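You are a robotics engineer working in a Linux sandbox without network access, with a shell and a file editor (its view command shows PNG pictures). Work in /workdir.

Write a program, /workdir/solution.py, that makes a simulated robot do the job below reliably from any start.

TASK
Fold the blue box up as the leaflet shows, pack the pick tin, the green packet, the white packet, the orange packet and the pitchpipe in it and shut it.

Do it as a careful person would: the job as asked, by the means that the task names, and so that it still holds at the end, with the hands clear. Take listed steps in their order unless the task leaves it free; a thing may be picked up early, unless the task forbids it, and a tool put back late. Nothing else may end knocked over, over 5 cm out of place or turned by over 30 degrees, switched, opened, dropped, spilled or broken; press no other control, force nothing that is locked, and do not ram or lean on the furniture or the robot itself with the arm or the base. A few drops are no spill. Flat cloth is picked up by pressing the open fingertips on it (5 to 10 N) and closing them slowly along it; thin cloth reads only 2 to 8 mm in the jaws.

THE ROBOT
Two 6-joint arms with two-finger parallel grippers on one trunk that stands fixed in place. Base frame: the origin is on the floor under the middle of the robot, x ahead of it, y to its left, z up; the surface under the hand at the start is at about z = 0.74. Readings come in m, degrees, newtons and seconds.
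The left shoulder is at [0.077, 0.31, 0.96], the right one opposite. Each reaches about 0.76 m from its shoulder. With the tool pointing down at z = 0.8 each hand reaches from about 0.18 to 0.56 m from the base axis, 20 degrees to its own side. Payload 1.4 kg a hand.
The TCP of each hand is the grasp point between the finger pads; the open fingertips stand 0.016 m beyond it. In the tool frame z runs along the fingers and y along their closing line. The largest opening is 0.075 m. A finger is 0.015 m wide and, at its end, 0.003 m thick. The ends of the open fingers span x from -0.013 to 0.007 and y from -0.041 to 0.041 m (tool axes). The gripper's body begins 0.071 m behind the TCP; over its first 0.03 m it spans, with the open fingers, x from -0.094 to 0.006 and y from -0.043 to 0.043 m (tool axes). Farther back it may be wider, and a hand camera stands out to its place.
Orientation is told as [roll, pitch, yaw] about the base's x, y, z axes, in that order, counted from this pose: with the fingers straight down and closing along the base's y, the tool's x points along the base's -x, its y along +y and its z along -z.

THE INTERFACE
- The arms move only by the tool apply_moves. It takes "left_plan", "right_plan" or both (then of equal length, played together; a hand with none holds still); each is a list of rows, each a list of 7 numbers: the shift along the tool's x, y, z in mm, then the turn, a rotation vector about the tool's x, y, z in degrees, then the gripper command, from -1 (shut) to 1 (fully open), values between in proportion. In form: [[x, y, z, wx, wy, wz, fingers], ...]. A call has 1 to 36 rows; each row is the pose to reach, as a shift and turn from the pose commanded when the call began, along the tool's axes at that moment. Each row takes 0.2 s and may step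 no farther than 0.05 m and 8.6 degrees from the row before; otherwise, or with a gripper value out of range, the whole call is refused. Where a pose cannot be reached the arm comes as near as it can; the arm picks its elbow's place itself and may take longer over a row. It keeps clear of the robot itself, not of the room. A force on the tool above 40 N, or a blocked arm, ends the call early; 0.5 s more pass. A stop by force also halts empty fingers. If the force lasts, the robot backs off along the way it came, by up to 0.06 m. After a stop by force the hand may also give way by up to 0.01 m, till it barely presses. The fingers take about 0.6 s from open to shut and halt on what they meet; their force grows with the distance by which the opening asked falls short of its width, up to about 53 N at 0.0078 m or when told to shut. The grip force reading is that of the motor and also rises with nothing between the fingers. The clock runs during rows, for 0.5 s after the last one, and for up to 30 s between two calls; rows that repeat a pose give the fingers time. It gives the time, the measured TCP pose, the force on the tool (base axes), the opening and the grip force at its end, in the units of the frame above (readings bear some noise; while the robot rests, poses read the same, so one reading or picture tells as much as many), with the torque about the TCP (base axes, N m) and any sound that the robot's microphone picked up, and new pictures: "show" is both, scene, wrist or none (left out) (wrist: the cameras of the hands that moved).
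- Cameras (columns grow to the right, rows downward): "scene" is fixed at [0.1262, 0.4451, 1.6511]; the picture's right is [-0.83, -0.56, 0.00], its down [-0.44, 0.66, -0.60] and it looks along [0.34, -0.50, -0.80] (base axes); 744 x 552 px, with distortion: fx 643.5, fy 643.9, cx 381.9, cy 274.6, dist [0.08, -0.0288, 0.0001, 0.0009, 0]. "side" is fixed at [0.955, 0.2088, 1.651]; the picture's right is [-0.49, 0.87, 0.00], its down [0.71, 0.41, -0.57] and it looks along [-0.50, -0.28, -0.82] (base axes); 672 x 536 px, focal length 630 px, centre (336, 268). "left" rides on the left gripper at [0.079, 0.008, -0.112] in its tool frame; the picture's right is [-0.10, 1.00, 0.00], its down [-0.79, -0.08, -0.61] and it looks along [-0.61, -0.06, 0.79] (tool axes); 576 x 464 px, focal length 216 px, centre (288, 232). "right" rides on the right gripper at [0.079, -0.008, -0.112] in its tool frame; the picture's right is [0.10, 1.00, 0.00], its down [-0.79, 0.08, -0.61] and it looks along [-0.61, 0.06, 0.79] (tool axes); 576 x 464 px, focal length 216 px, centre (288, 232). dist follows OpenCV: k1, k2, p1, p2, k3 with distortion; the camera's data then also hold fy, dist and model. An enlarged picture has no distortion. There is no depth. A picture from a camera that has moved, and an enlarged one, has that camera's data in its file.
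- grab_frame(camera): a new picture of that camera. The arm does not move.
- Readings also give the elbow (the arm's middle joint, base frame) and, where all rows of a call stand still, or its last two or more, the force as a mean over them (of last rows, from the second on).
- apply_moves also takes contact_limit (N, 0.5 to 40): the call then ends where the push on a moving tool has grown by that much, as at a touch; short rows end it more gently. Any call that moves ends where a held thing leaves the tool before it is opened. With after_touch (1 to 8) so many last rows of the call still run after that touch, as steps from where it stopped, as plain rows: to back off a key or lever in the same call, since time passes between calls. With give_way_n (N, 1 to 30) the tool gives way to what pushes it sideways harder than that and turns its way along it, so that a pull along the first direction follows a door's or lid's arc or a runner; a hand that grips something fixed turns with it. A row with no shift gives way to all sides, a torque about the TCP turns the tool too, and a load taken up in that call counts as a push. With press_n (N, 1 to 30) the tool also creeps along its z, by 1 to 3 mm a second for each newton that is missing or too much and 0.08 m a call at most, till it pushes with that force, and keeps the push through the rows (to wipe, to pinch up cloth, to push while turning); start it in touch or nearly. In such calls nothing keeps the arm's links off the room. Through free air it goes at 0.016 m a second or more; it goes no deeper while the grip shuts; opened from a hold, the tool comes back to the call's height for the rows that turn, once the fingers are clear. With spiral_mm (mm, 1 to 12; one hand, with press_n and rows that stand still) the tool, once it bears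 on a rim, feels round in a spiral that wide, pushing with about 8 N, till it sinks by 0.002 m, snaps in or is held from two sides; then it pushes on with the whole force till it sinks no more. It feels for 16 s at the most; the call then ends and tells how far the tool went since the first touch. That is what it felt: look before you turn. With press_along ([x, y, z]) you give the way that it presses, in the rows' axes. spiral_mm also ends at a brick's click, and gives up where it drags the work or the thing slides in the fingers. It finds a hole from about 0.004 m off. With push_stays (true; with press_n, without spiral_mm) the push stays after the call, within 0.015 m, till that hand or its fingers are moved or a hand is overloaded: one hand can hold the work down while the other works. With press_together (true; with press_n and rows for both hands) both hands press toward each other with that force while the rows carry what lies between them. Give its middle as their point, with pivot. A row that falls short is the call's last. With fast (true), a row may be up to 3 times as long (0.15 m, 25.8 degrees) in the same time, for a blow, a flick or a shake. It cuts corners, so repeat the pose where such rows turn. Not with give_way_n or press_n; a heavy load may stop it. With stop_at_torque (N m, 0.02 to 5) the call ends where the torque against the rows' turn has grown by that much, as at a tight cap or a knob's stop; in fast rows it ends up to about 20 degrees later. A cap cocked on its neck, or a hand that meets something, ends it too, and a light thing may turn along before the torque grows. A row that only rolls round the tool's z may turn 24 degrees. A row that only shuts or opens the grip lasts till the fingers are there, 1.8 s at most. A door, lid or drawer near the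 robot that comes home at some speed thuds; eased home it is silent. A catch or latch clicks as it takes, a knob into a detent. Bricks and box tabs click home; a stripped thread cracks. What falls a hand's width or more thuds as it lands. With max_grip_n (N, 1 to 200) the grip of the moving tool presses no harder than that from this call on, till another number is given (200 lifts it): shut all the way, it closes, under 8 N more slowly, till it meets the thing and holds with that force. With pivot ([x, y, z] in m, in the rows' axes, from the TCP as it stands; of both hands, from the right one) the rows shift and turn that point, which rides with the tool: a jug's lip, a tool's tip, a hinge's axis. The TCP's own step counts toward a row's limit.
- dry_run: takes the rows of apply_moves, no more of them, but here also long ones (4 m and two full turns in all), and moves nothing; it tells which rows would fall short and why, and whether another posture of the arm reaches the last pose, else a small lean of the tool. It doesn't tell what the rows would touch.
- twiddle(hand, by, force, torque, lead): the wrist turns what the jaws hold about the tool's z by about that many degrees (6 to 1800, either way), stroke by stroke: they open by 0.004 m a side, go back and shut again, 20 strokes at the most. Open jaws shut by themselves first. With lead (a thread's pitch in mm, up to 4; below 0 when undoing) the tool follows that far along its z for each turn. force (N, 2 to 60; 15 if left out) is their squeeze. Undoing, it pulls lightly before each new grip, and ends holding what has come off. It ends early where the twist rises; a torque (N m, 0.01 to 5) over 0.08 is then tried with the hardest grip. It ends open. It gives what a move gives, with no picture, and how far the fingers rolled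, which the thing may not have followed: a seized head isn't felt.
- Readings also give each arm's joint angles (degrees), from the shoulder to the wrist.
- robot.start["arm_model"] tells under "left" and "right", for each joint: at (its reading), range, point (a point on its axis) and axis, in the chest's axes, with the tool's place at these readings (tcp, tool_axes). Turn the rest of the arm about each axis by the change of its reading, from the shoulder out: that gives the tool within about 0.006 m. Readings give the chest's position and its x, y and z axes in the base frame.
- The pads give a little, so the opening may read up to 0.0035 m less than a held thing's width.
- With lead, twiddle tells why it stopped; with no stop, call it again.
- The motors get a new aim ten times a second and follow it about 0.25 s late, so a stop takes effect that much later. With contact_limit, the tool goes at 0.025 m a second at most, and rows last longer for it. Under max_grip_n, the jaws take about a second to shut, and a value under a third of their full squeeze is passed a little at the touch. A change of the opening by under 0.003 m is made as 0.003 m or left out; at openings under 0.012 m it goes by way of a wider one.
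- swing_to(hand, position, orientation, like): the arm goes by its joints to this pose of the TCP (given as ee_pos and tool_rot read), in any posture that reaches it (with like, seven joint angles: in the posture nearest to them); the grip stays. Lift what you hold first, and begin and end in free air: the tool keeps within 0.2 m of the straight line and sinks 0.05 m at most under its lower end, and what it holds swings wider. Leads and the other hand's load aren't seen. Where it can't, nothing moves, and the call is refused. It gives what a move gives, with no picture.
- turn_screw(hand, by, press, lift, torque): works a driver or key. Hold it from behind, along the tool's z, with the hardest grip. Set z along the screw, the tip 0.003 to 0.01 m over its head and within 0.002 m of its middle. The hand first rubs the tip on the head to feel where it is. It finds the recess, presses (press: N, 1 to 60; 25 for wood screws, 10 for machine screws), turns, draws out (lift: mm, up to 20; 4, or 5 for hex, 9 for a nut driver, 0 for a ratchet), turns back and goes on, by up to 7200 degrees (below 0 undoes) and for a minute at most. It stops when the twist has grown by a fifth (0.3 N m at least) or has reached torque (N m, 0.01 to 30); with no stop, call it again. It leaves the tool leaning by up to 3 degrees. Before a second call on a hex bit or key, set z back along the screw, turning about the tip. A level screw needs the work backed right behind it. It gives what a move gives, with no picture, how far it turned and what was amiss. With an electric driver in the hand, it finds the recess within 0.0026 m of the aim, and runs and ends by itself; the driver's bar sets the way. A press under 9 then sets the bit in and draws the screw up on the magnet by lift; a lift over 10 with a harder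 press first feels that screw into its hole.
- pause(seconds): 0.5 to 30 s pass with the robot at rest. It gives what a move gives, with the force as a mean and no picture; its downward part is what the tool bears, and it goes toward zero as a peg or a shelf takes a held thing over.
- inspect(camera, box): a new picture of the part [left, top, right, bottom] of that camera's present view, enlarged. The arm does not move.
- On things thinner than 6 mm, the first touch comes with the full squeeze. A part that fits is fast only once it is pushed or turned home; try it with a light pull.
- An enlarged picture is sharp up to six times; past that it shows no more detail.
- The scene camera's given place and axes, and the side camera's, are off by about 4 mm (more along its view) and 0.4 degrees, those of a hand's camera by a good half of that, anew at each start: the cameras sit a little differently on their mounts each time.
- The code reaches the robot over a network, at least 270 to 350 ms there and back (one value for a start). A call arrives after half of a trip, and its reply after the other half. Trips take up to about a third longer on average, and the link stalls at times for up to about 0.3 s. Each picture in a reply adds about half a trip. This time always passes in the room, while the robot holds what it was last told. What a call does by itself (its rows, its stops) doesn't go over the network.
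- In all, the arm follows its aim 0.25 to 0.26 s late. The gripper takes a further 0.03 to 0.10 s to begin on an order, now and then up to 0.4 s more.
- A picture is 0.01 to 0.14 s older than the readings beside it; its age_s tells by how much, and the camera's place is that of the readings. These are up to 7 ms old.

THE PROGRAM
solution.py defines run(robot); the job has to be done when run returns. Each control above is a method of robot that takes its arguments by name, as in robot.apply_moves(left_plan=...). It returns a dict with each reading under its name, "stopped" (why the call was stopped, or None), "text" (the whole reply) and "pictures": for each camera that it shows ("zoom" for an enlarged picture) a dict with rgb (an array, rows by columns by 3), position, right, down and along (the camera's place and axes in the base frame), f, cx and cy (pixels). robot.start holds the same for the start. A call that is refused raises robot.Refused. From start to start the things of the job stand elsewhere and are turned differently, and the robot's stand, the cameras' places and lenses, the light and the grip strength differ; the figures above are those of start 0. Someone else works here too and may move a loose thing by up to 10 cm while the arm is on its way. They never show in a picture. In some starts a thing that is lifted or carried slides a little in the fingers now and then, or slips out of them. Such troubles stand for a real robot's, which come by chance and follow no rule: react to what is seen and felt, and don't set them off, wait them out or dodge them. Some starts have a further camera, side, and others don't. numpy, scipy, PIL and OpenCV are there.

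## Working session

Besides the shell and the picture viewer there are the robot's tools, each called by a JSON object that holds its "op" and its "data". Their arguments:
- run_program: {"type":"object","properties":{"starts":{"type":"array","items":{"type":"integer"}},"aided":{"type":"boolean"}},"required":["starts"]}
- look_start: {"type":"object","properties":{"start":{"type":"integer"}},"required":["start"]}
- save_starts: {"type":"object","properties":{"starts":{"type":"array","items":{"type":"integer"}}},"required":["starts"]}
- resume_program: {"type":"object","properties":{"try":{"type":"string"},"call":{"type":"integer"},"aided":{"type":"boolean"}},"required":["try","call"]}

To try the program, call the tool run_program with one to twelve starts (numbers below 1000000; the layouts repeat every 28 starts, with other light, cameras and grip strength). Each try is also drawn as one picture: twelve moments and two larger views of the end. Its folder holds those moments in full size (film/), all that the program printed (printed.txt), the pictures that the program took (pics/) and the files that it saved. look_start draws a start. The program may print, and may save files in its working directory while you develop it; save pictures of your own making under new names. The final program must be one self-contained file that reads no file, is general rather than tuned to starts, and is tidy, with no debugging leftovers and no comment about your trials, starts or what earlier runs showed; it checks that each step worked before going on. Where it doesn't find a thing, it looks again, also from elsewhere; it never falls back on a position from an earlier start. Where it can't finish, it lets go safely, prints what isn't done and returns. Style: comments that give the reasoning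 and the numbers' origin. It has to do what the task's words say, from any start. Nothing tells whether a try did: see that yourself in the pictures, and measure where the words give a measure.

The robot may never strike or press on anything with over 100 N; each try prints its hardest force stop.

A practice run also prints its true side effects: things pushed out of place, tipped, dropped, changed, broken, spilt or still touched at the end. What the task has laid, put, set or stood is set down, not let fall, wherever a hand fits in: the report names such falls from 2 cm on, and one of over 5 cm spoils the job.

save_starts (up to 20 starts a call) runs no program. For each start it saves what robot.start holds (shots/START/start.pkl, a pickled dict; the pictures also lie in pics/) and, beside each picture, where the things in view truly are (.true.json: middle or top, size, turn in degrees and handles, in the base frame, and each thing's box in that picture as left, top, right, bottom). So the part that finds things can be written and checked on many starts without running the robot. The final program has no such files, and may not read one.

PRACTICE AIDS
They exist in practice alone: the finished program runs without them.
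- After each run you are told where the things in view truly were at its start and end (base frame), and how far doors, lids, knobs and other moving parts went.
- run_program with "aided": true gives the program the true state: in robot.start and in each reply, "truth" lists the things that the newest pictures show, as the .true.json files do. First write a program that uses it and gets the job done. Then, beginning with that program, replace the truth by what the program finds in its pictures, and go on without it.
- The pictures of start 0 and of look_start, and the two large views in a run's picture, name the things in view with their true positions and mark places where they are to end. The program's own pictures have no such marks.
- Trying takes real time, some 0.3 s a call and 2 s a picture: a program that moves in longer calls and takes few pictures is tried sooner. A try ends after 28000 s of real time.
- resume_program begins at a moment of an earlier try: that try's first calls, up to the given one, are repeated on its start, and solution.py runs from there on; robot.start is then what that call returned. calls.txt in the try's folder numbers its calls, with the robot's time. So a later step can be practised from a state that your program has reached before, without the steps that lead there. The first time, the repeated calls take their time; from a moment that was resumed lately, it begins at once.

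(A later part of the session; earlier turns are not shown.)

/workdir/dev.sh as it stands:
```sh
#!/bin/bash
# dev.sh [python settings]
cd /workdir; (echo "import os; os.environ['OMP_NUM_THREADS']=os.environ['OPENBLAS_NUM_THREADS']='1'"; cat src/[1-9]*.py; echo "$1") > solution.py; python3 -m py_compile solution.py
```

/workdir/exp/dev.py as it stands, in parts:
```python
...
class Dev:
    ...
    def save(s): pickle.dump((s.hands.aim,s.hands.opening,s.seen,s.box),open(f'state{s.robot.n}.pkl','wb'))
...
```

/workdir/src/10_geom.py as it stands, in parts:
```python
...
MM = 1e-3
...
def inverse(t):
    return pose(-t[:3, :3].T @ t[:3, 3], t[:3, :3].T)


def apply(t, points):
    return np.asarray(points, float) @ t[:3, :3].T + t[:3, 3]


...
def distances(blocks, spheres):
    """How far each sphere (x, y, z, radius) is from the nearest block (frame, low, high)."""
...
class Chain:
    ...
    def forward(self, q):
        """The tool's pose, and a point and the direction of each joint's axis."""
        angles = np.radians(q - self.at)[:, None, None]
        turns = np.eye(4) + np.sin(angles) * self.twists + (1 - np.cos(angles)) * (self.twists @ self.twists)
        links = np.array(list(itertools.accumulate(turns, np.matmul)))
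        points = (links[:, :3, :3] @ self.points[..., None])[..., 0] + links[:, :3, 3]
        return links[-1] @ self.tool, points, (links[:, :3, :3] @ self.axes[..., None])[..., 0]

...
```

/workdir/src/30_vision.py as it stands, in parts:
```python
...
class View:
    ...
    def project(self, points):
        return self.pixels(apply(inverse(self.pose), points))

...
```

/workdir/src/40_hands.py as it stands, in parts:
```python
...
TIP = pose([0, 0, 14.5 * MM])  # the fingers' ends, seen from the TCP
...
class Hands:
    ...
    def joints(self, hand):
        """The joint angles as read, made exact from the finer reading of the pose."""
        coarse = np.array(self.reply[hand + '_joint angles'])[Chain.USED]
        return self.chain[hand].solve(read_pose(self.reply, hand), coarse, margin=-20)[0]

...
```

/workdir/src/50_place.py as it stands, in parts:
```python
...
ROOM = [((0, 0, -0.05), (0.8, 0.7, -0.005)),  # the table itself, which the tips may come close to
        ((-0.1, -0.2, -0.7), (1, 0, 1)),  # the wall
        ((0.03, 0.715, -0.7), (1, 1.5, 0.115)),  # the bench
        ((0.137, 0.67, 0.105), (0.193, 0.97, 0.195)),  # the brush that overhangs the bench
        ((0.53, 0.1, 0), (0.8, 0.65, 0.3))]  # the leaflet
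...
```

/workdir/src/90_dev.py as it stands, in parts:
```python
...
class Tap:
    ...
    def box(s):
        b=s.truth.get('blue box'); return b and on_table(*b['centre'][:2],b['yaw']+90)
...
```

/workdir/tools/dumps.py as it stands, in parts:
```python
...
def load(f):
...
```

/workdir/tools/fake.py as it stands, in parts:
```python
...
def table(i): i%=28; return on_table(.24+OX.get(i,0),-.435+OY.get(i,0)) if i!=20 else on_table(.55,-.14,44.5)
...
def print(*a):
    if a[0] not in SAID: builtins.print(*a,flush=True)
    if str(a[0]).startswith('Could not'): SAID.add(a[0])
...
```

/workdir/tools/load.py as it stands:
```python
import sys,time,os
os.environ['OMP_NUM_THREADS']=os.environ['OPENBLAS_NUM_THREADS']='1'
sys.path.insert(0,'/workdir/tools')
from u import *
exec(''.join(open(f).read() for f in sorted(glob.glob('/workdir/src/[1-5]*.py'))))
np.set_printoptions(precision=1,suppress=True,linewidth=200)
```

```bash
cd /workdir && cat src/40_hands.py; sed -n 266,328p src/50_place.py
```

```text
# --------------------------------------------------------------------------- the hands

TIP = pose([0, 0, 14.5 * MM])  # the fingers' ends, seen from the TCP
OPEN = 75.0  # the jaws' largest opening
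ROWS = 36  # the most that one call takes
# N m per radian, from how far each joint gives way while a hand presses on the table.
STIFFNESS = np.array([260, 350, 200, 48, 15, 11.0])
# The hand's shape in mm from the fingers' ends, measured in close-ups. A finger thickens toward
# its root, and its edge on the tool's -x side slants at 43 degrees.
FINGER = np.array([(0, 2.5), (22, 6), (30, 7), (40, 11), (60, 20), (72, 24)])
PALM = np.array([(x, y, -100, 18) for x in (-77, -45, -12) for y in (-27, 0, 27)]
                + [(-44, 0, -135, 32), (-44, 0, -170, 32)]  # the neck
                + [(x, 0, -145, 12) for x in (0, 20, 40, 60)] + [(82, 0, -135, 22)])  # the camera
BEAM = (np.eye(4), (-0.2, -0.5, 0), (0.165, 0.5, 0.857))  # the part of the robot that it keeps off

# Ways through the air, the lowest first: the height to go up to, and how far toward the hand's side.
DETOURS = ((0, 0), (0.87, 0), (0.93, 0), (0.85, 0.1), (1.02, 0), (0.93, 0.12), (1.0, 0.12), (1.0, 0.2))


def finger_face(spacing):
    """Points over a finger's outer face: (x, thickness, z)."""
    return np.array([(x, np.interp(depth, *FINGER.T), -depth) for depth in np.arange(0, 73, spacing)
                     for x in np.linspace(-6 - 0.93 * depth, 6, 2 + int(depth / (spacing + 4)))])


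FINE_FACE, COARSE_FACE = finger_face(2), finger_face(12)


def first_free(ways):
    """The first of some (lack of room, ...) that lacks next to none, or else the least bad one."""
    tried = []
    for way in ways:
        if way[0] < 0.003:
            return way
        tried.append(way)
    return min(tried, key=lambda way: way[0])


@dataclasses.dataclass(frozen=True)
class Tip:
    """Where the fingers' ends are to be, in a frame that lies on the table (mm, degrees, N)."""
    place: tuple
    lean: tuple = (0, 0)  # how far the wrist leans toward the frame's x and y
    yaw: float = 0.0  # at 0 the fingers close along y, and the camera stands out toward -x
    width: float = 0.0
    finger: int = 0  # place is that of the pad on the tool's +y or -y side; 0: midway between them
    push: tuple = (0, 0, 0)  # on the work
    squeeze: bool = False  # the jaws are told to shut, and `width` is that of what they hold
    carry: np.ndarray = dataclasses.field(default_factory=pose)  # moves the frame, hand and all

    def but(self, **changes):
        return dataclasses.replace(self, **changes)

    def shifted(self, *by):
        return self.but(place=np.add(self.place, by), push=(0, 0, 0))

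    def pressing(self, force, sideways=(0, 0)):
        return self.but(push=(*sideways, -force))

    def opening(self):
        return 0.0 if self.squeeze else self.width

    def pose(self, frame):
        nod, tilt, _ = rot_z(-self.yaw) @ [*self.lean, 0]
        axes = rot_z(self.yaw) @ rot_vec((-tilt, 0, 0)) @ rot_vec((0, nod, 0)) @ TOOL_DOWN
        middle = self.place - axes[:, 1] * self.finger * self.width / 2
        return frame @ self.carry @ pose(middle * MM, axes)


class Hands:
    """Moves the hands to true poses: it allows for the joints' offsets and for their softness."""

    def __init__(self, robot):
        self.robot, self.reply = robot, robot.start
        self.chain = {h: Chain(robot.start, h) for h in HANDS}
        self.offset = {h: np.zeros(6) for h in HANDS}
        self.aim = {h: read_pose(robot.start, h) for h in HANDS}
        self.opening = {h: self.width(h) for h in HANDS}
        self.clicks = 0

    def width(self, hand):
        return self.reply[hand + '_grip_width'] / MM

    def joints(self, hand):
        """The joint angles as read, made exact from the finer reading of the pose."""
        coarse = np.array(self.reply[hand + '_joint angles'])[Chain.USED]
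        return self.chain[hand].solve(read_pose(self.reply, hand), coarse, margin=-20)[0]

    def links(self, hand):
        return self.chain[hand].forward(self.joints(hand) + self.offset[hand])

    def tip(self, hand):
        return self.links(hand)[0] @ TIP

    def posture(self, hand, tip, frame, ease=0):
        """The joint readings that give this tip, or None where the arm doesn't reach it.

        For that the wrist may lean by up to `ease` degrees more: toward the shoulder where the
        place is far, and away from it where the hand's camera would meet the trunk."""
        chain = self.chain[hand]
        toward = unit((apply(inverse(frame @ tip.carry), chain.points[0]) / MM - tip.place)[:2])
        for more in sorted(range(-min(ease, 16), ease + 1, 2), key=abs):
            goal = tip.but(lean=tip.lean + more * toward).pose(frame)
            q, reached = chain.solve(goal @ inverse(TIP), chain.guess(goal), margin=-3)
            _, points, axes = chain.forward(q)
            levers = np.cross(axes, apply(goal, [0, tip.finger * tip.width / 2 * MM, 0]) - points)
            q += np.degrees(levers @ (frame[:3, :3] @ tip.push) / STIFFNESS) - self.offset[hand]
            if (reached and np.all((q > chain.low + 2.5) & (q < chain.high - 2.5))
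                    and distances([BEAM], self.body(hand, q, tip.width)).min() > 0.003):
                return q
        return None

    def needed_posture(self, hand, tip, frame, ease):
        q = self.posture(hand, tip, frame, ease)
        if q is None:
            raise Trouble(f'the {hand} hand does not reach {np.round(tip.pose(frame)[:3, 3], 3)}')
        return q

    def body(self, hand, q, width):
        """Spheres (x, y, z, radius) that fill a hand, its wrist's motors and its forearm."""
        tool, points, axes = self.chain[hand].forward(q)
        x, thick, z = COARSE_FACE.T
        local = np.vstack([np.c_[x, s * (width + thick) / 2, z, thick / 2] for s in (1, -1)] + [PALM])
        arm = [(*(points[4] + along * axes[4]), 0.032) for along in (-0.03, 0.03)] + [(*points[3], 0.046)]
        arm += [(*(points[3] + k / 4 * (points[2] - points[3])), 0.036) for k in (1, 2, 3, 4)]
        return np.vstack([np.c_[apply(tool @ TIP, local[:, :3] * MM), local[:, 3] * MM], arm])

    def clearance(self, state, blocks):
        """For each sphere of one arm or both (joint readings and opening), the way to what is nearest.

        The robot keeps off itself by its readings, and wants its arms 18 mm apart (asked by dry_run)."""
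        read = [self.body(h, s[:6], s[6]) for h, s in state.items()]
        true = [self.body(h, s[:6] + self.offset[h], s[6]) for h, s in state.items()]
        room = np.minimum(distances([BEAM], np.vstack(read)), distances(blocks or [BEAM], np.vstack(true)))
        if len(state) == 1:
            return room
        apart = np.minimum(between(*read) - 0.018, between(*true))
        return np.minimum(room, np.r_[apart.min(1), apart.min(0)])

    def raised(self, hand, state, height, aside=0.0):
        """A hand's joints and opening with its tool lifted to a height and moved toward its own
        side, or as near to that as it goes."""
        tool = self.chain[hand].forward(state[:6])[0]
        tool[:3, 3] += 0, SIGN[hand] * aside, max(0, height - tool[2, 3])
        return np.r_[self.chain[hand].solve(tool, state[:6], margin=4)[0], state[6]]

    def states_between(self, start, end):
        """States from one to another, in steps that are short enough for a row."""
        count = 0
        for h in HANDS:
            tools = [self.chain[h].forward(q)[0] for q in np.linspace(start[h][:6], end[h][:6], 4)]
            shift, turn = np.max([gap(a, b) for a, b in zip(tools, tools[1:])], 0)
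            count = max(count, math.ceil(3 * shift / 0.035 - 0.01), math.ceil(3 * turn / 7.5 - 0.01))
        return [{h: start[h] + (end[h] - start[h]) * (k + 1) / count for h in HANDS}
                for k in range(count)]

    def travel(self, frame, goals, blocks):
        """Bring hands to their tips through free air: by the lowest way that stays 20 mm off
        everything (or as far off as its ends are), together or one after the other."""
        start = {h: np.r_[self.joints(h), self.width(h)] for h in HANDS}
        end = {**start, **{h: np.r_[self.needed_posture(h, tip, frame, 45), tip.width]
                           for h, tip in goals.items()}}
        need = np.minimum(self.clearance(start, blocks), self.clearance(end, blocks)).clip(None, 0.02)

        def leg(group, state):
            """Ways for some hands at rising heights, each with the room that it lacks."""
            for height, aside in DETOURS:
                states = [state, state]
                for ends, *detour in ((start, height, aside), (end, height, aside), (end, 0, 0)):
                    via = {**state, **{h: self.raised(h, ends[h], *detour) for h in group}}
                    states += self.states_between(states[-1], via)
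                yield max((need - self.clearance(s, blocks)).max() for s in states), group, states[1:]

        def route(order):
            legs = []
            for group in order:
                legs.append(first_free(leg(group, legs[-1][2][-1] if legs else start)))
            return max(lack for lack, _, _ in legs), legs

        orders = [[tuple(goals)]] + ([[(h,), (OTHER[h],)] for h in HANDS] if len(goals) > 1 else [])
        lack, legs = first_free(map(route, orders))
        if lack > 0.018:
            raise Trouble('there is no free way for the hands')
        for _, group, states in legs:
            states += states[-1:] * 2  # time to come to rest, as pictures follow
            self.play({h: [(self.chain[h].forward(s[h][:6])[0], s[h][6]) for s in states] for h in group})
        for h in HANDS:
            self.confirm_aim(h)

    def go(self, frame, ways, step=30.0, turn=8.0, dwell=0.0, grip=None, holding=False):
        """Lead the hands in step through their lists of tips, by at most `step` mm a row."""
        rows = {h: [] for h in ways}
        last = {h: (self.aim[h], self.opening[h]) for h in ways}
        for k in range(max(map(len, ways.values()))):
            tips = {h: way[min(k, len(way) - 1)] for h, way in ways.items()}
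            goal = {h: (self.chain[h].forward(self.needed_posture(h, tip, frame, 12))[0], tip.opening())
                    for h, tip in tips.items()}
            count = 1
            for h in ways:
                shift, angle = gap(last[h][0] @ TIP, goal[h][0] @ TIP)
                # The jaws close by some 25 mm in a row's time; 15 leaves them a reserve.
                count = max(count, shift / MM / step, angle / turn,
                            abs(goal[h][1] - last[h][1]) / min(step, 15))
            for share in np.arange(1, math.ceil(count) + 1) / math.ceil(count):
                for h in ways:
                    (a, wide_a), (b, wide_b) = last[h], goal[h]
                    rows[h].append((blend(a, b, share), wide_a + share * (wide_b - wide_a)))
            last = goal
        self.play({h: r + [r[-1]] * round(dwell / 0.2) for h, r in rows.items()}, grip, holding)

    def grip(self, hand, width, force=200):
        self.play({hand: [(self.aim[hand], width)] * 3}, force)

    def rise(self, height):
        """Draw the fingers out of the work along their length, and lift the hands to a height. The
        one that is higher stays so by up to 60 mm, as its arm may pass over the other hand. If
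        they still meet, they go one by one."""
        lead = {h: np.clip(self.aim[h][2, 3] - self.aim[OTHER[h]][2, 3], 0, 0.06) for h in HANDS}
        for group in (HANDS, ['left'], ['right'], ['left']):
            rows = {}
            for h in group:
                state = self.raised(h, np.r_[self.joints(h), self.opening[h]], height + lead[h])
                goal, aim = self.chain[h].forward(state[:6])[0], self.aim[h]
                out = aim @ pose([0, 0, -np.clip(TABLE + 0.08 - aim[2, 3], 0, 0.055)])
                rows[h] = [(blend(a, b, k / n), self.opening[h])
                           for a, b, n in ((aim, out, 4), (out, goal, 9)) for k in range(1, n + 1)]
            with contextlib.suppress(Trouble):
                self.play(rows)
                if group is HANDS:
                    break
        for h in HANDS:
            self.confirm_aim(h)

    def confirm_aim(self, hand):
        """Rows count from the pose last commanded, which a call that fell short leaves in doubt. In
        free air a hand rests within 4 mm of it; if this one doesn't, its aim is set anew."""
        here = read_pose(self.reply, hand)
        shift, turn = gap(self.aim[hand], here)
        if shift > 0.006 or turn > 2:
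            self.aim[hand] = here
            with contextlib.suppress(self.robot.Refused):
                self.reply = self.robot.swing_to(
                    hand=hand, position=self.reply[hand + '_ee_pos'],
                    orientation=self.reply[hand + '_tool_rot'], like=self.reply[hand + '_joint angles'])

    def send(self, rows, grip):
        """One call of apply_moves, with rows of (pose, opening) and, if given, a new limit for the grip."""
        plans = {'max_grip_n': grip} if grip else {}
        for h, plan in rows.items():
            steps = [(inverse(self.aim[h]) @ t, w) for t, w in plan]
            plans[h + '_plan'] = [[*(t[:3, 3] / MM).tolist(), *vec_rot(t[:3, :3]).tolist(),
                                   float(np.clip(2 * w / OPEN - 1, -1, 1))] for t, w in steps]
        try:
            self.reply = self.robot.apply_moves(**plans)
        except self.robot.Refused as refusal:
            raise Trouble(f'a move was refused: {refusal}') from None
        for h, plan in rows.items():
            self.aim[h], self.opening[h] = plan[-1]
        self.clicks += self.reply['text'].count('click')

    def play(self, rows, grip=None, holding=False):
        """Play any number of rows. The robot stops when something leaves its jaws, and takes card
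        that springs off a finger for that; unless a hand is `holding`, the rows then go on."""
        for _ in range(8):
            count = len(next(iter(rows.values())))
            self.send({h: plan[:ROWS] for h, plan in rows.items()}, grip)
            stop, done, grip = self.reply['stopped'], ROWS, None
            if stop or 'out of reach' in self.reply['text']:
                # A stop puts the aims of both arms where the arms are, so a hand at rest loses its push.
                unsure = HANDS if stop else tuple(rows)
                rows = {h: rows.get(h) or [(self.aim[h], self.opening[h])] * count for h in HANDS}
                self.aim.update({h: read_pose(self.reply, h) for h in unsure})
                if not stop or 'left the tool' not in stop:
                    raise Trouble(stop or 'out of reach')
                if holding:
                    raise Slipped(stop)
                row = re.search(r'row (\d+)', stop)
                done = min(max(int(row[1]) - 2, 0) if row else ROWS, count - 1)
            if done >= count:
                return
            rows = {h: rest[done:] for h, rest in rows.items()}
        raise Trouble('the robot keeps stopping')
        self.travel_alone(**{hand: Tip((28, SIGN[hand] * 8, 88), (5, SIGN[hand] * 5), width=OPEN)})
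        for _ in range(3):
            views = self.eyes.views([hand])
            box = self.eyes.track(views, self.box, {})
            in_view, met = agreement(views[-1:], box)
            if met > 0.4 * in_view:  # else the hand was not quite where it was read
                self.move_box(box)
                break
        return views

    # ---- moving the things

    def has_room(self, hand, tips, margin, without=None, ease=0):
        """Whether a hand reaches all these (tip, frame) with this much room, while the other is parked."""
        blocks, other = self.blocks(without), OTHER[hand]
        parked = {other: np.r_[self.hands.needed_posture(other, self.parked[other], np.eye(4), 45), 0]}
        for tip, frame in tips:
            q = self.hands.posture(hand, tip, frame, ease)
            if q is None or self.hands.clearance({hand: np.r_[q, tip.width], **parked}, blocks).min() < margin:
                return False
        return True

    def grips(self, thing, frame, turns, nods):
        """The ways to take a thing that lies at this frame, with the hand turned and nodding so. In the
        box, where room is short and places are known to 2 mm, the jaws open less and may be off its middle."""
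        tight = np.abs(apply(inverse(self.box.frame), frame[:3, 3])).max() < 0.07
        play, margin, offsets = (10, -0.001, (0, 5, -5, 10, -10)) if tight else (18, 0.004, (0,))
        hands = sorted(HANDS, key=lambda h: np.linalg.norm(self.hands.chain[h].points[0] - frame[:3, 3]))
        for offset, turn, hand, nod in itertools.product(offsets, turns, hands, nods):
            across, start = thing.size[abs(wrap(turn, 180)) < 45], frame @ pose(axes=rot_z(turn))
            width = min(across + play + abs(wrap(turn, 90)), OPEN)
            # The lowest corner of the fingers stays 4 mm off the table.
            tip = Tip((offset, 0, 4 + 6 * abs(math.sin(math.radians(nod)))), (nod, 0), 0, width)
            if self.has_room(hand, [(tip, start), (tip.shifted(0, 0, 50), start)], margin, thing):
                yield Grip(hand, tip, start, thing.footprint() @ rot_z(turn))

    def lift_for(self, thing, grip, end):
        """How high a thing has to be lifted (mm) to take the grip's frame to `end`: a little, or
        over the box's walls. None if the hand can't do it."""
        hand, tip, start, rim = grip
        down = tip.but(width=np.ptp(rim[:, 1]) / MM + 8).shifted(0, 0, 2)
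        if gap(start, end)[1] > 120 or not self.has_room(hand, [(down, end)], -0.001, thing):
            return None
        frames = [blend(end, start, k / 12) for k in range(13)]
        for lift in (15, 26, 57):
            underside = np.vstack([apply(frame, rim + [0, 0, (lift + 4) * MM]) for frame in frames])
            way = [(down.shifted(0, 0, max(50, lift + 15)), end)]
            way += [(down.shifted(0, 0, lift), frame) for frame in frames]
            if (distances(self.blocks(thing), np.insert(underside, 3, 0, axis=1)).min() > 0.009
                    and self.has_room(hand, way, 0.005, thing)):
                return lift
        return None

    def still_there(self, thing, hand, tip, frame):
        """Measure a thing from above a tip, and tell whether it lies about where it was thought to.
        The camera of a hand that leans hangs low, so such a hand stays higher if there is room."""
        before, above = self.places[thing], tip.shifted(0, 0, 50)
        higher = above.shifted(0, 0, 2.5 * max(0, np.linalg.norm(tip.lean) - 26))
        self.travel_alone(frame, **{hand: higher if self.has_room(hand, [(higher, frame)], 0.01) else above})
        self.locate(thing, hand)
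        shift, turn = gap(before, self.places[thing])
        return shift < 0.012 and turn < 15
```

View /workdir/runs/108_start184/pics/305_scene.png

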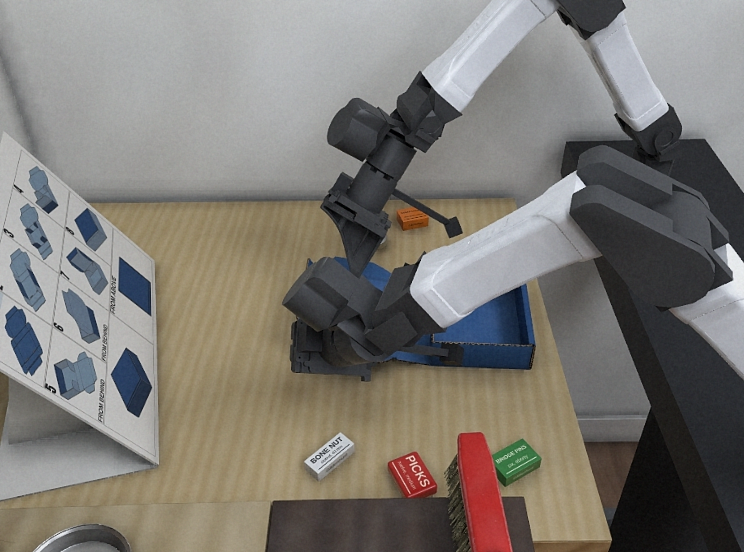

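View /workdir/runs/108_start184/pics/304_side.png

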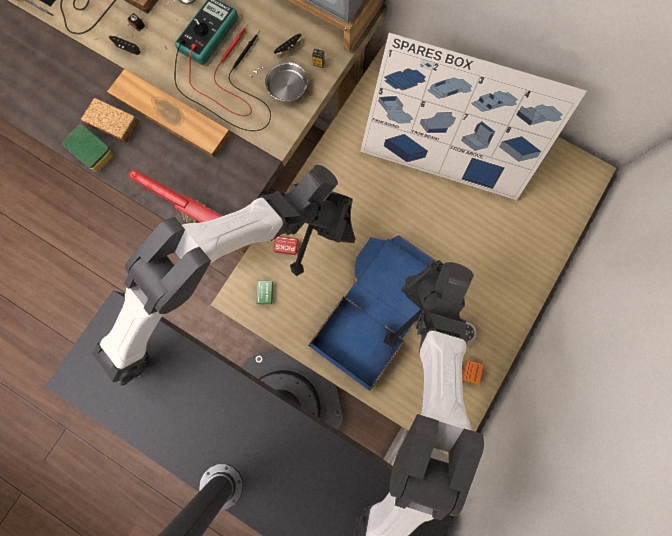

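```bash
cd /workdir && ls runs/108_start184/pics | grep png | sed -n '1,400p' | awk -F_ '$1>=300 && $1<=330' | tr '\n' ' '; grep -n "LOCATE\|LOOK" runs/108_start184/log.txt | sed -n 20,32p | cut -c1-100; cat tools/dumps.py
```

```text
300_scene.png 301_left.png 302_right.png 304_side.png 305_scene.png 306_left.png 307_right.png 313_side.png 314_scene.png 315_left.png 316_right.png 318_side.png 319_scene.png 320_left.png 321_right.png 327_side.png 328_scene.png 329_left.png 330_right.png 99:171 LOOK until:1193 4p 0.9s 981/947 e(-0,1)0.3 s(-5,-3)1 rs:80(81) rfe:88(89)
101:176 LOOK turn_ear:1798 4p 0.4s 1053/1000 e(-0,1)0.4 s(-5,-3)1
110:188 LOOK until:1193 4p 0.9s 997/944 e(-1,0)0.4 s(-6,-2)1 rs:85(85) rbe:91(90)
113:193 LOOK roll_front:1832 4p 0.4s 957/854 e(-0,1)0.5 s(-6,-3)0
129:212 LOOK until:1193 4p 1.8s 893/786 e(-0,2)0.7 s(-4,-3)1 front:88(91) inner:103(89) ls:89(89) rs
133:217 LOOK roll_tray:1925 3p 0.3s 717/650 e(0,2)0.7 s(-4,-3)1
140:226 LOOK until:1193 3p 2.5s 654/577 e(-1,1)0.4 s(1,1)1 floor:0(0) back:38(38)
143:230 LOCATE still_there:1419 3p pitch:(5,4)0 moved 4
152:241 LOCATE carry:1455 3p pitch:(3,6)0 moved 2
156:248 LOOK fork_flap:1974 4p 0.4s 757/687 e(-0,1)0.5 s(0,1)0
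165:260 LOOK until:1193 4p 1.3s 818/759 e(0,2)0.6 s(0,0)0 back:8(8) flap:63(63)
168:265 LOOK sweep:1747 4p 0.4s 582/556 e(-0,2)0.7 s(0,0)0
174:274 LOOK until:1193 4p 0.5s 679/631 e(-0,2)0.7 s(-1,-7)0 lw:23(22)
exec(open('/workdir/tools/load.py').read().replace('[1-5]','[1-6]'))
class Stub:
    def __init__(s,d):
        s.start={**d['pics'][0][1],**d['model']}; s.start['pictures']={c:0 for c in d['mount']}
def load(f):
    d=pickle.load(open(f,'rb')); R=Stub(d); W=Job(R); views=[]
    for k in W.eyes.errors: W.eyes.errors[k]+=d['offset'][k[0]] if isinstance(k,tuple) else d['mount'][k]
    if 'cov' in d: W.eyes.covariance=d['cov']
    for c,r in d['pics']:
        p=dict(r['pictures'][c]); p['rgb']=cv2.imdecode(p['rgb'],1); W.hands.reply=r
        R.grab_frame=lambda camera:{'pictures':{c:p}}
        v=W.eyes.view(c); v.rgb=p['rgb']; views.append(v)
    W.box=Box(*d['result']); W.table=d.get('table')
    return d,W,views
def overlay(v,box,k=1,colour=(255,255,0)):
    im=cv2.resize(v.rgb,None,fx=k,fy=k,interpolation=cv2.INTER_CUBIC)
    for o in box.outlines():
        pts=np.vstack([np.linspace(a,b,8) for a,b in zip(o,np.roll(o,-1,0))]); loc=apply(inverse(v.pose),pts); uv=((v.pixels(loc)+.5)*k-.5)
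        for i in range(len(uv)-1):
            if loc[i,2]>.02 and loc[i+1,2]>.02: cv2.line(im,tuple(np.int32(uv[i]*16)),tuple(np.int32(uv[i+1]*16)),colour,1,cv2.LINE_AA,4)
    return im[:,:,::-1].copy()
```

```bash
cd /workdir && python3 -c "
from PIL import Image
ims=[Image.open('runs/108_start184/pics/'+n) for n in ['313_side.png','314_scene.png','318_side.png','319_scene.png']]
ims=[i.resize((672,500)) for i in ims]
o=Image.new('RGB',(1344,1000))
for k,i in enumerate(ims): o.paste(i,((k%2)*672,(k//2)*500))
o.save('v/a.png')
"; cat runs/108_start184/pics/304_side.json | head -c 600; ls runs/108_start184/*.pkl | tr '\n' ' '
```

```text
{"position": [0.3241, -0.055, 1.8183], "right": [0.5251, -0.851, 0.0], "down": [-0.8381, -0.5171, -0.1739], "along": [0.148, 0.0913, -0.9848], "f": 437.2, "cx": 336.0, "cy": 268.0, "age_s": 0.021}runs/108_start184/look026.pkl runs/108_start184/look031.pkl runs/108_start184/look039.pkl runs/108_start184/look049.pkl runs/108_start184/look054.pkl runs/108_start184/look064.pkl runs/108_start184/look068.pkl runs/108_start184/look072.pkl runs/108_start184/look081.pkl runs/108_start184/look086.pkl runs/108_start184/look095.pkl runs/108_start184/look100.pkl runs/108_start184/look109.pkl runs/108_start184/look115.pkl runs/108_start184/look124.pkl runs/108_start184/look129.pkl runs/108_start184/look139.pkl runs/108_start184/look144.pkl runs/108_start184/look156.pkl runs/108_start184/look161.pkl runs/108_start184/look171.pkl runs/108_start184/look176.pkl runs/108_start184/look188.pkl runs/108_start184/look193.pkl runs/108_start184/look212.pkl runs/108_start184/look217.pkl runs/108_start184/look226.pkl runs/108_start184/look230.pkl runs/108_start184/look241.pkl runs/108_start184/look248.pkl runs/108_start184/look260.pkl runs/108_start184/look265.pkl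 runs/108_start184/look274.pkl runs/108_start184/look279.pkl runs/108_start184/look288.pkl runs/108_start184/look293.pkl runs/108_start184/look302.pkl runs/108_start184/look306.pkl runs/108_start184/look314.pkl runs/108_start184/look318.pkl runs/108_start184/look329.pkl runs/108_start184/look332.pkl runs/108_start184/look337.pkl runs/108_start184/look340.pkl runs/108_start184/look344.pkl runs/108_start184/look356.pkl runs/108_start184/look359.pkl runs/108_start184/look363.pkl runs/108_start184/look375.pkl runs/108_start184/look378.pkl runs/108_start184/look383.pkl runs/108_start184/look395.pkl runs/108_start184/look398.pkl runs/108_start184/look404.pkl runs/108_start184/look416.pkl runs/108_start184/look419.pkl runs/108_start184/look423.pkl runs/108_start184/look435.pkl runs/108_start184/look438.pkl runs/108_start184/look444.pkl runs/108_start184/look452.pkl runs/108_start184/look461.pkl runs/108_start184/look471.pkl runs/108_start184/state_124_223.70.pkl runs/108_start184/state_188_343.20.pkl runs/108_start184/state_212_396.30.pkl runs/108_start184/state_226_432.30.pkl runs/108_start184/state_260_493.20.pkl runs/108_start184/state_302_579.90.pkl runs/108_start184/state_34_58.30.pkl runs/108_start184/state_438_794.10.pkl runs/108_start184/state_471_869.90.pkl runs/108_start184/state_472_882.10.pkl runs/108_start184/state_68_91.30.pkl 
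```

View /workdir/v/a.png

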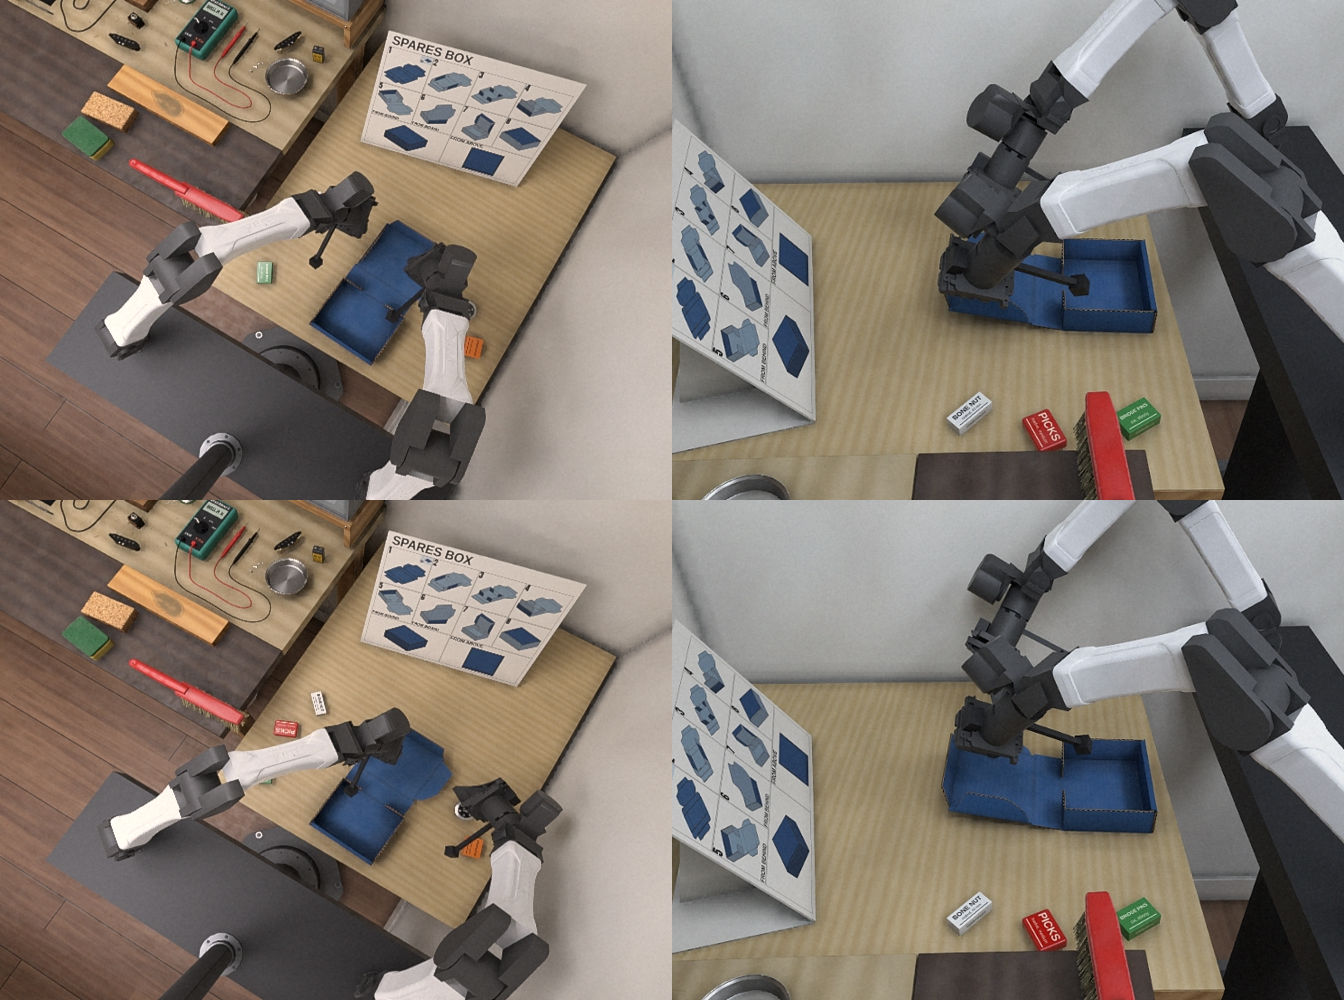

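```bash
cd /workdir && ./dev.sh "STOP=None" && cat > /tmp/k.py <<'E'
exec(open('/workdir/tools/dumps.py').read())
d,W,views=load('/workdir/runs/108_start184/look306.pkl')
print(d.keys(), [v.camera for v in views])
print(W.table.round(3), W.box.frame.round(3))
h='left'
q=W.hands.joints(h); off=W.eyes.errors
print(q, W.hands.offset[h])
body=W.hands.body(h,q+W.hands.offset[h],75)
loc=apply(inverse(W.table),body[:,:3])
for dz in (0,-0.015):
  for b in ROOM:
    bb=body.copy(); bb[:,2]+=dz; bb[:,:3]+= W.box.frame[:3,1]*(0.008 if dz else 0)
    dd=distances([(W.table,*b)],bb); k=dd.argmin(); print(dz,b,k,len(body),dd.min().round(4),loc[k].round(3),body[k,3])
ims=[]
for v in views:
    im=np.ascontiguousarray(cv2.resize(v.rgb[:,:,::-1],None,fx=1.5,fy=1.5))
    if v.joints is None:
        for s in body:
            l=apply(inverse(v.pose),s[:3]); p=v.project(s[:3])*1.5; r=s[3]/l[2]*500*1.5
            cv2.circle(im,tuple(np.int32(p)),int(r),(0,255,255),1)
    ims.append(cv2.resize(im,(900,700)))
cv2.imwrite('/workdir/v/a.png',np.hstack(ims[:2]))
cv2.imwrite('/workdir/v/b.png',ims[-1])
E
python3 /tmp/k.py
```

```text
dict_keys(['tag', 'pics', 'mount', 'cov', 'offset', 'truth', 'seen', 'model', 'thing', 'old', 'table', 'result']) ['side', 'scene', 'left']
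[[ 1.   0.   0.   0.2]
 [ 0.   1.   0.  -0.4]
 [ 0.   0.   1.   0.7]
 [ 0.   0.   0.   1. ]] [[ 1.   0.1  0.   0.3]
 [-0.1  1.   0.  -0.1]
 [ 0.   0.   1.   0.7]
 [ 0.   0.   0.   1. ]]
[11.2 53.  67.3 64.6 86.9 37.4] [ 0.8 -0.2  1.  -1.6 -0.1 -1.3]
0 ((0, 0, -0.05), (0.8, 0.7, -0.005)) 0 77 0.0569 [0.2 0.7 0.1] 0.00125
0 ((-0.1, -0.2, -0.7), (1, 0, 1)) 53 77 0.5615 [0.2 0.6 0.1] 0.012
0 ((0.03, 0.715, -0.7), (1, 1.5, 0.115)) 21 77 0.0073 [0.3 0.7 0.1] 0.012
0 ((0.137, 0.67, 0.105), (0.193, 0.97, 0.195)) 26 77 0.0029 [0.2 0.7 0.1] 0.012
0 ((0.53, 0.1, 0), (0.8, 0.65, 0.3)) 71 77 0.1487 [0.3 0.6 0.2] 0.032
-0.015 ((0, 0, -0.05), (0.8, 0.7, -0.005)) 0 77 0.0419 [0.2 0.7 0.1] 0.00125
-0.015 ((-0.1, -0.2, -0.7), (1, 0, 1)) 53 77 0.5695 [0.2 0.6 0.1] 0.012
-0.015 ((0.03, 0.715, -0.7), (1, 1.5, 0.115)) 21 77 -0.0011 [0.3 0.7 0.1] 0.012
-0.015 ((0.137, 0.67, 0.105), (0.193, 0.97, 0.195)) 26 77 0.0021 [0.2 0.7 0.1] 0.012
-0.015 ((0.53, 0.1, 0), (0.8, 0.65, 0.3)) 71 77 0.1482 [0.3 0.6 0.2] 0.032
```

View /workdir/v/a.png

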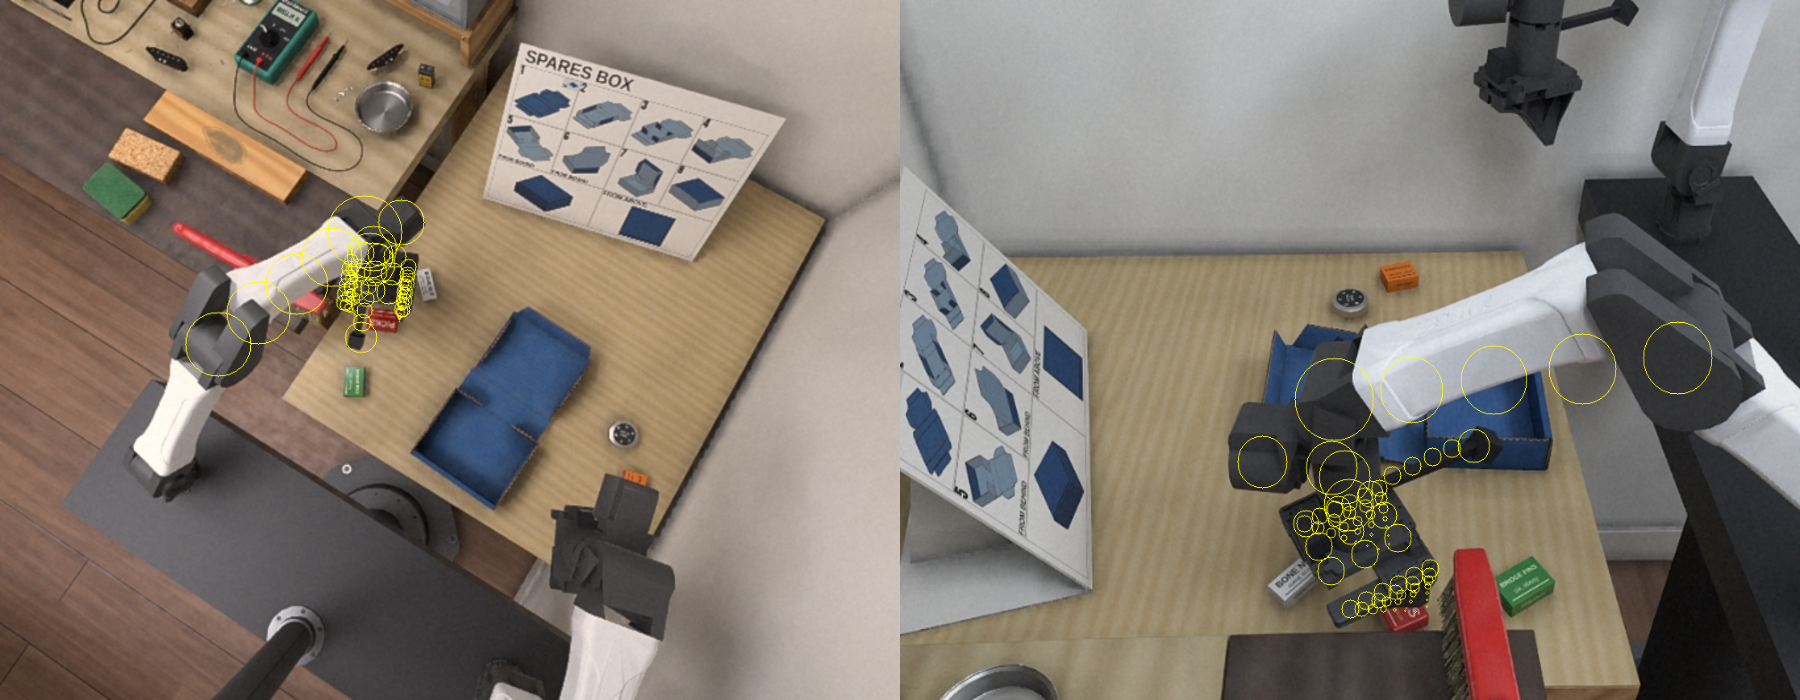

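```bash
cd /workdir && grep -n "FINE_FACE\|COARSE_FACE\|FINGER\b\|PALM" src/*.py | cut -c1-170; cat > /tmp/k.py <<'E'
exec(open('/workdir/tools/dumps.py').read())
rows=[]
for run,n,h in (('108_start184','306','left'),('108_start184','318','right'),('108_start184','337','left')):
  d,W,views=load(f'/workdir/runs/{run}/look{n}.pkl')
  q=W.hands.joints(h)+W.hands.offset[h]
  tool=W.hands.chain[h].forward(q)[0]@TIP
  ims=[]
  for v in views[:2]:
    k=5
    im=np.ascontiguousarray(cv2.resize(v.rgb[:,:,::-1],None,fx=k,fy=k,interpolation=cv2.INTER_CUBIC))
    im=np.uint8(255*(im/255.)**0.55)
    for s in (1,-1):
      for pts,col in (([(6,37.5+2.5,0),(-6,40,0),(-73,37.5+24,-72),(6,37.5+24,-72),(6,40,0)],(0,255,255)),([(-73,61.5,-72),(-94,61.5,-72),(-94,61.5,-86),(6,61.5,-86)],(255,0,255))):
        P=np.array(pts,float)*[1,s,1]*MM
        uv=np.array([(v.project(p)+.5)*k for p in apply(tool,P)])
        cv2.polylines(im,[np.int32(uv)],False,col,1,cv2.LINE_AA)
    x,y=np.int32(v.project(apply(tool,np.array([-0.04,0,-0.06])))*k)
    im=cv2.copyMakeBorder(im,400,400,400,400,0)
    ims.append(im[y+100:y+700,x+100:x+700])
  rows.append(np.vstack(ims))
cv2.imwrite('/workdir/v/a.png',np.hstack(rows))
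E
python3 /tmp/k.py
```

```text
src/40_hands.py:12:FINGER = np.array([(0, 2.5), (22, 6), (30, 7), (40, 11), (60, 20), (72, 24)])
src/40_hands.py:13:PALM = np.array([(x, y, -100, 18) for x in (-77, -45, -12) for y in (-27, 0, 27)]
src/40_hands.py:24:    return np.array([(x, np.interp(depth, *FINGER.T), -depth) for depth in np.arange(0, 73, spacing)
src/40_hands.py:28:FINE_FACE, COARSE_FACE = finger_face(2), finger_face(12)
src/40_hands.py:124:        x, thick, z = COARSE_FACE.T
src/40_hands.py:125:        local = np.vstack([np.c_[x, s * (width + thick) / 2, z, thick / 2] for s in (1, -1)] + [PALM])
src/60_job.py:20:    face = apply(inverse(t) @ tip.pose(np.eye(4)), np.vstack([FINE_FACE, FINE_FACE * [1, -1, 1]]) * MM)
```

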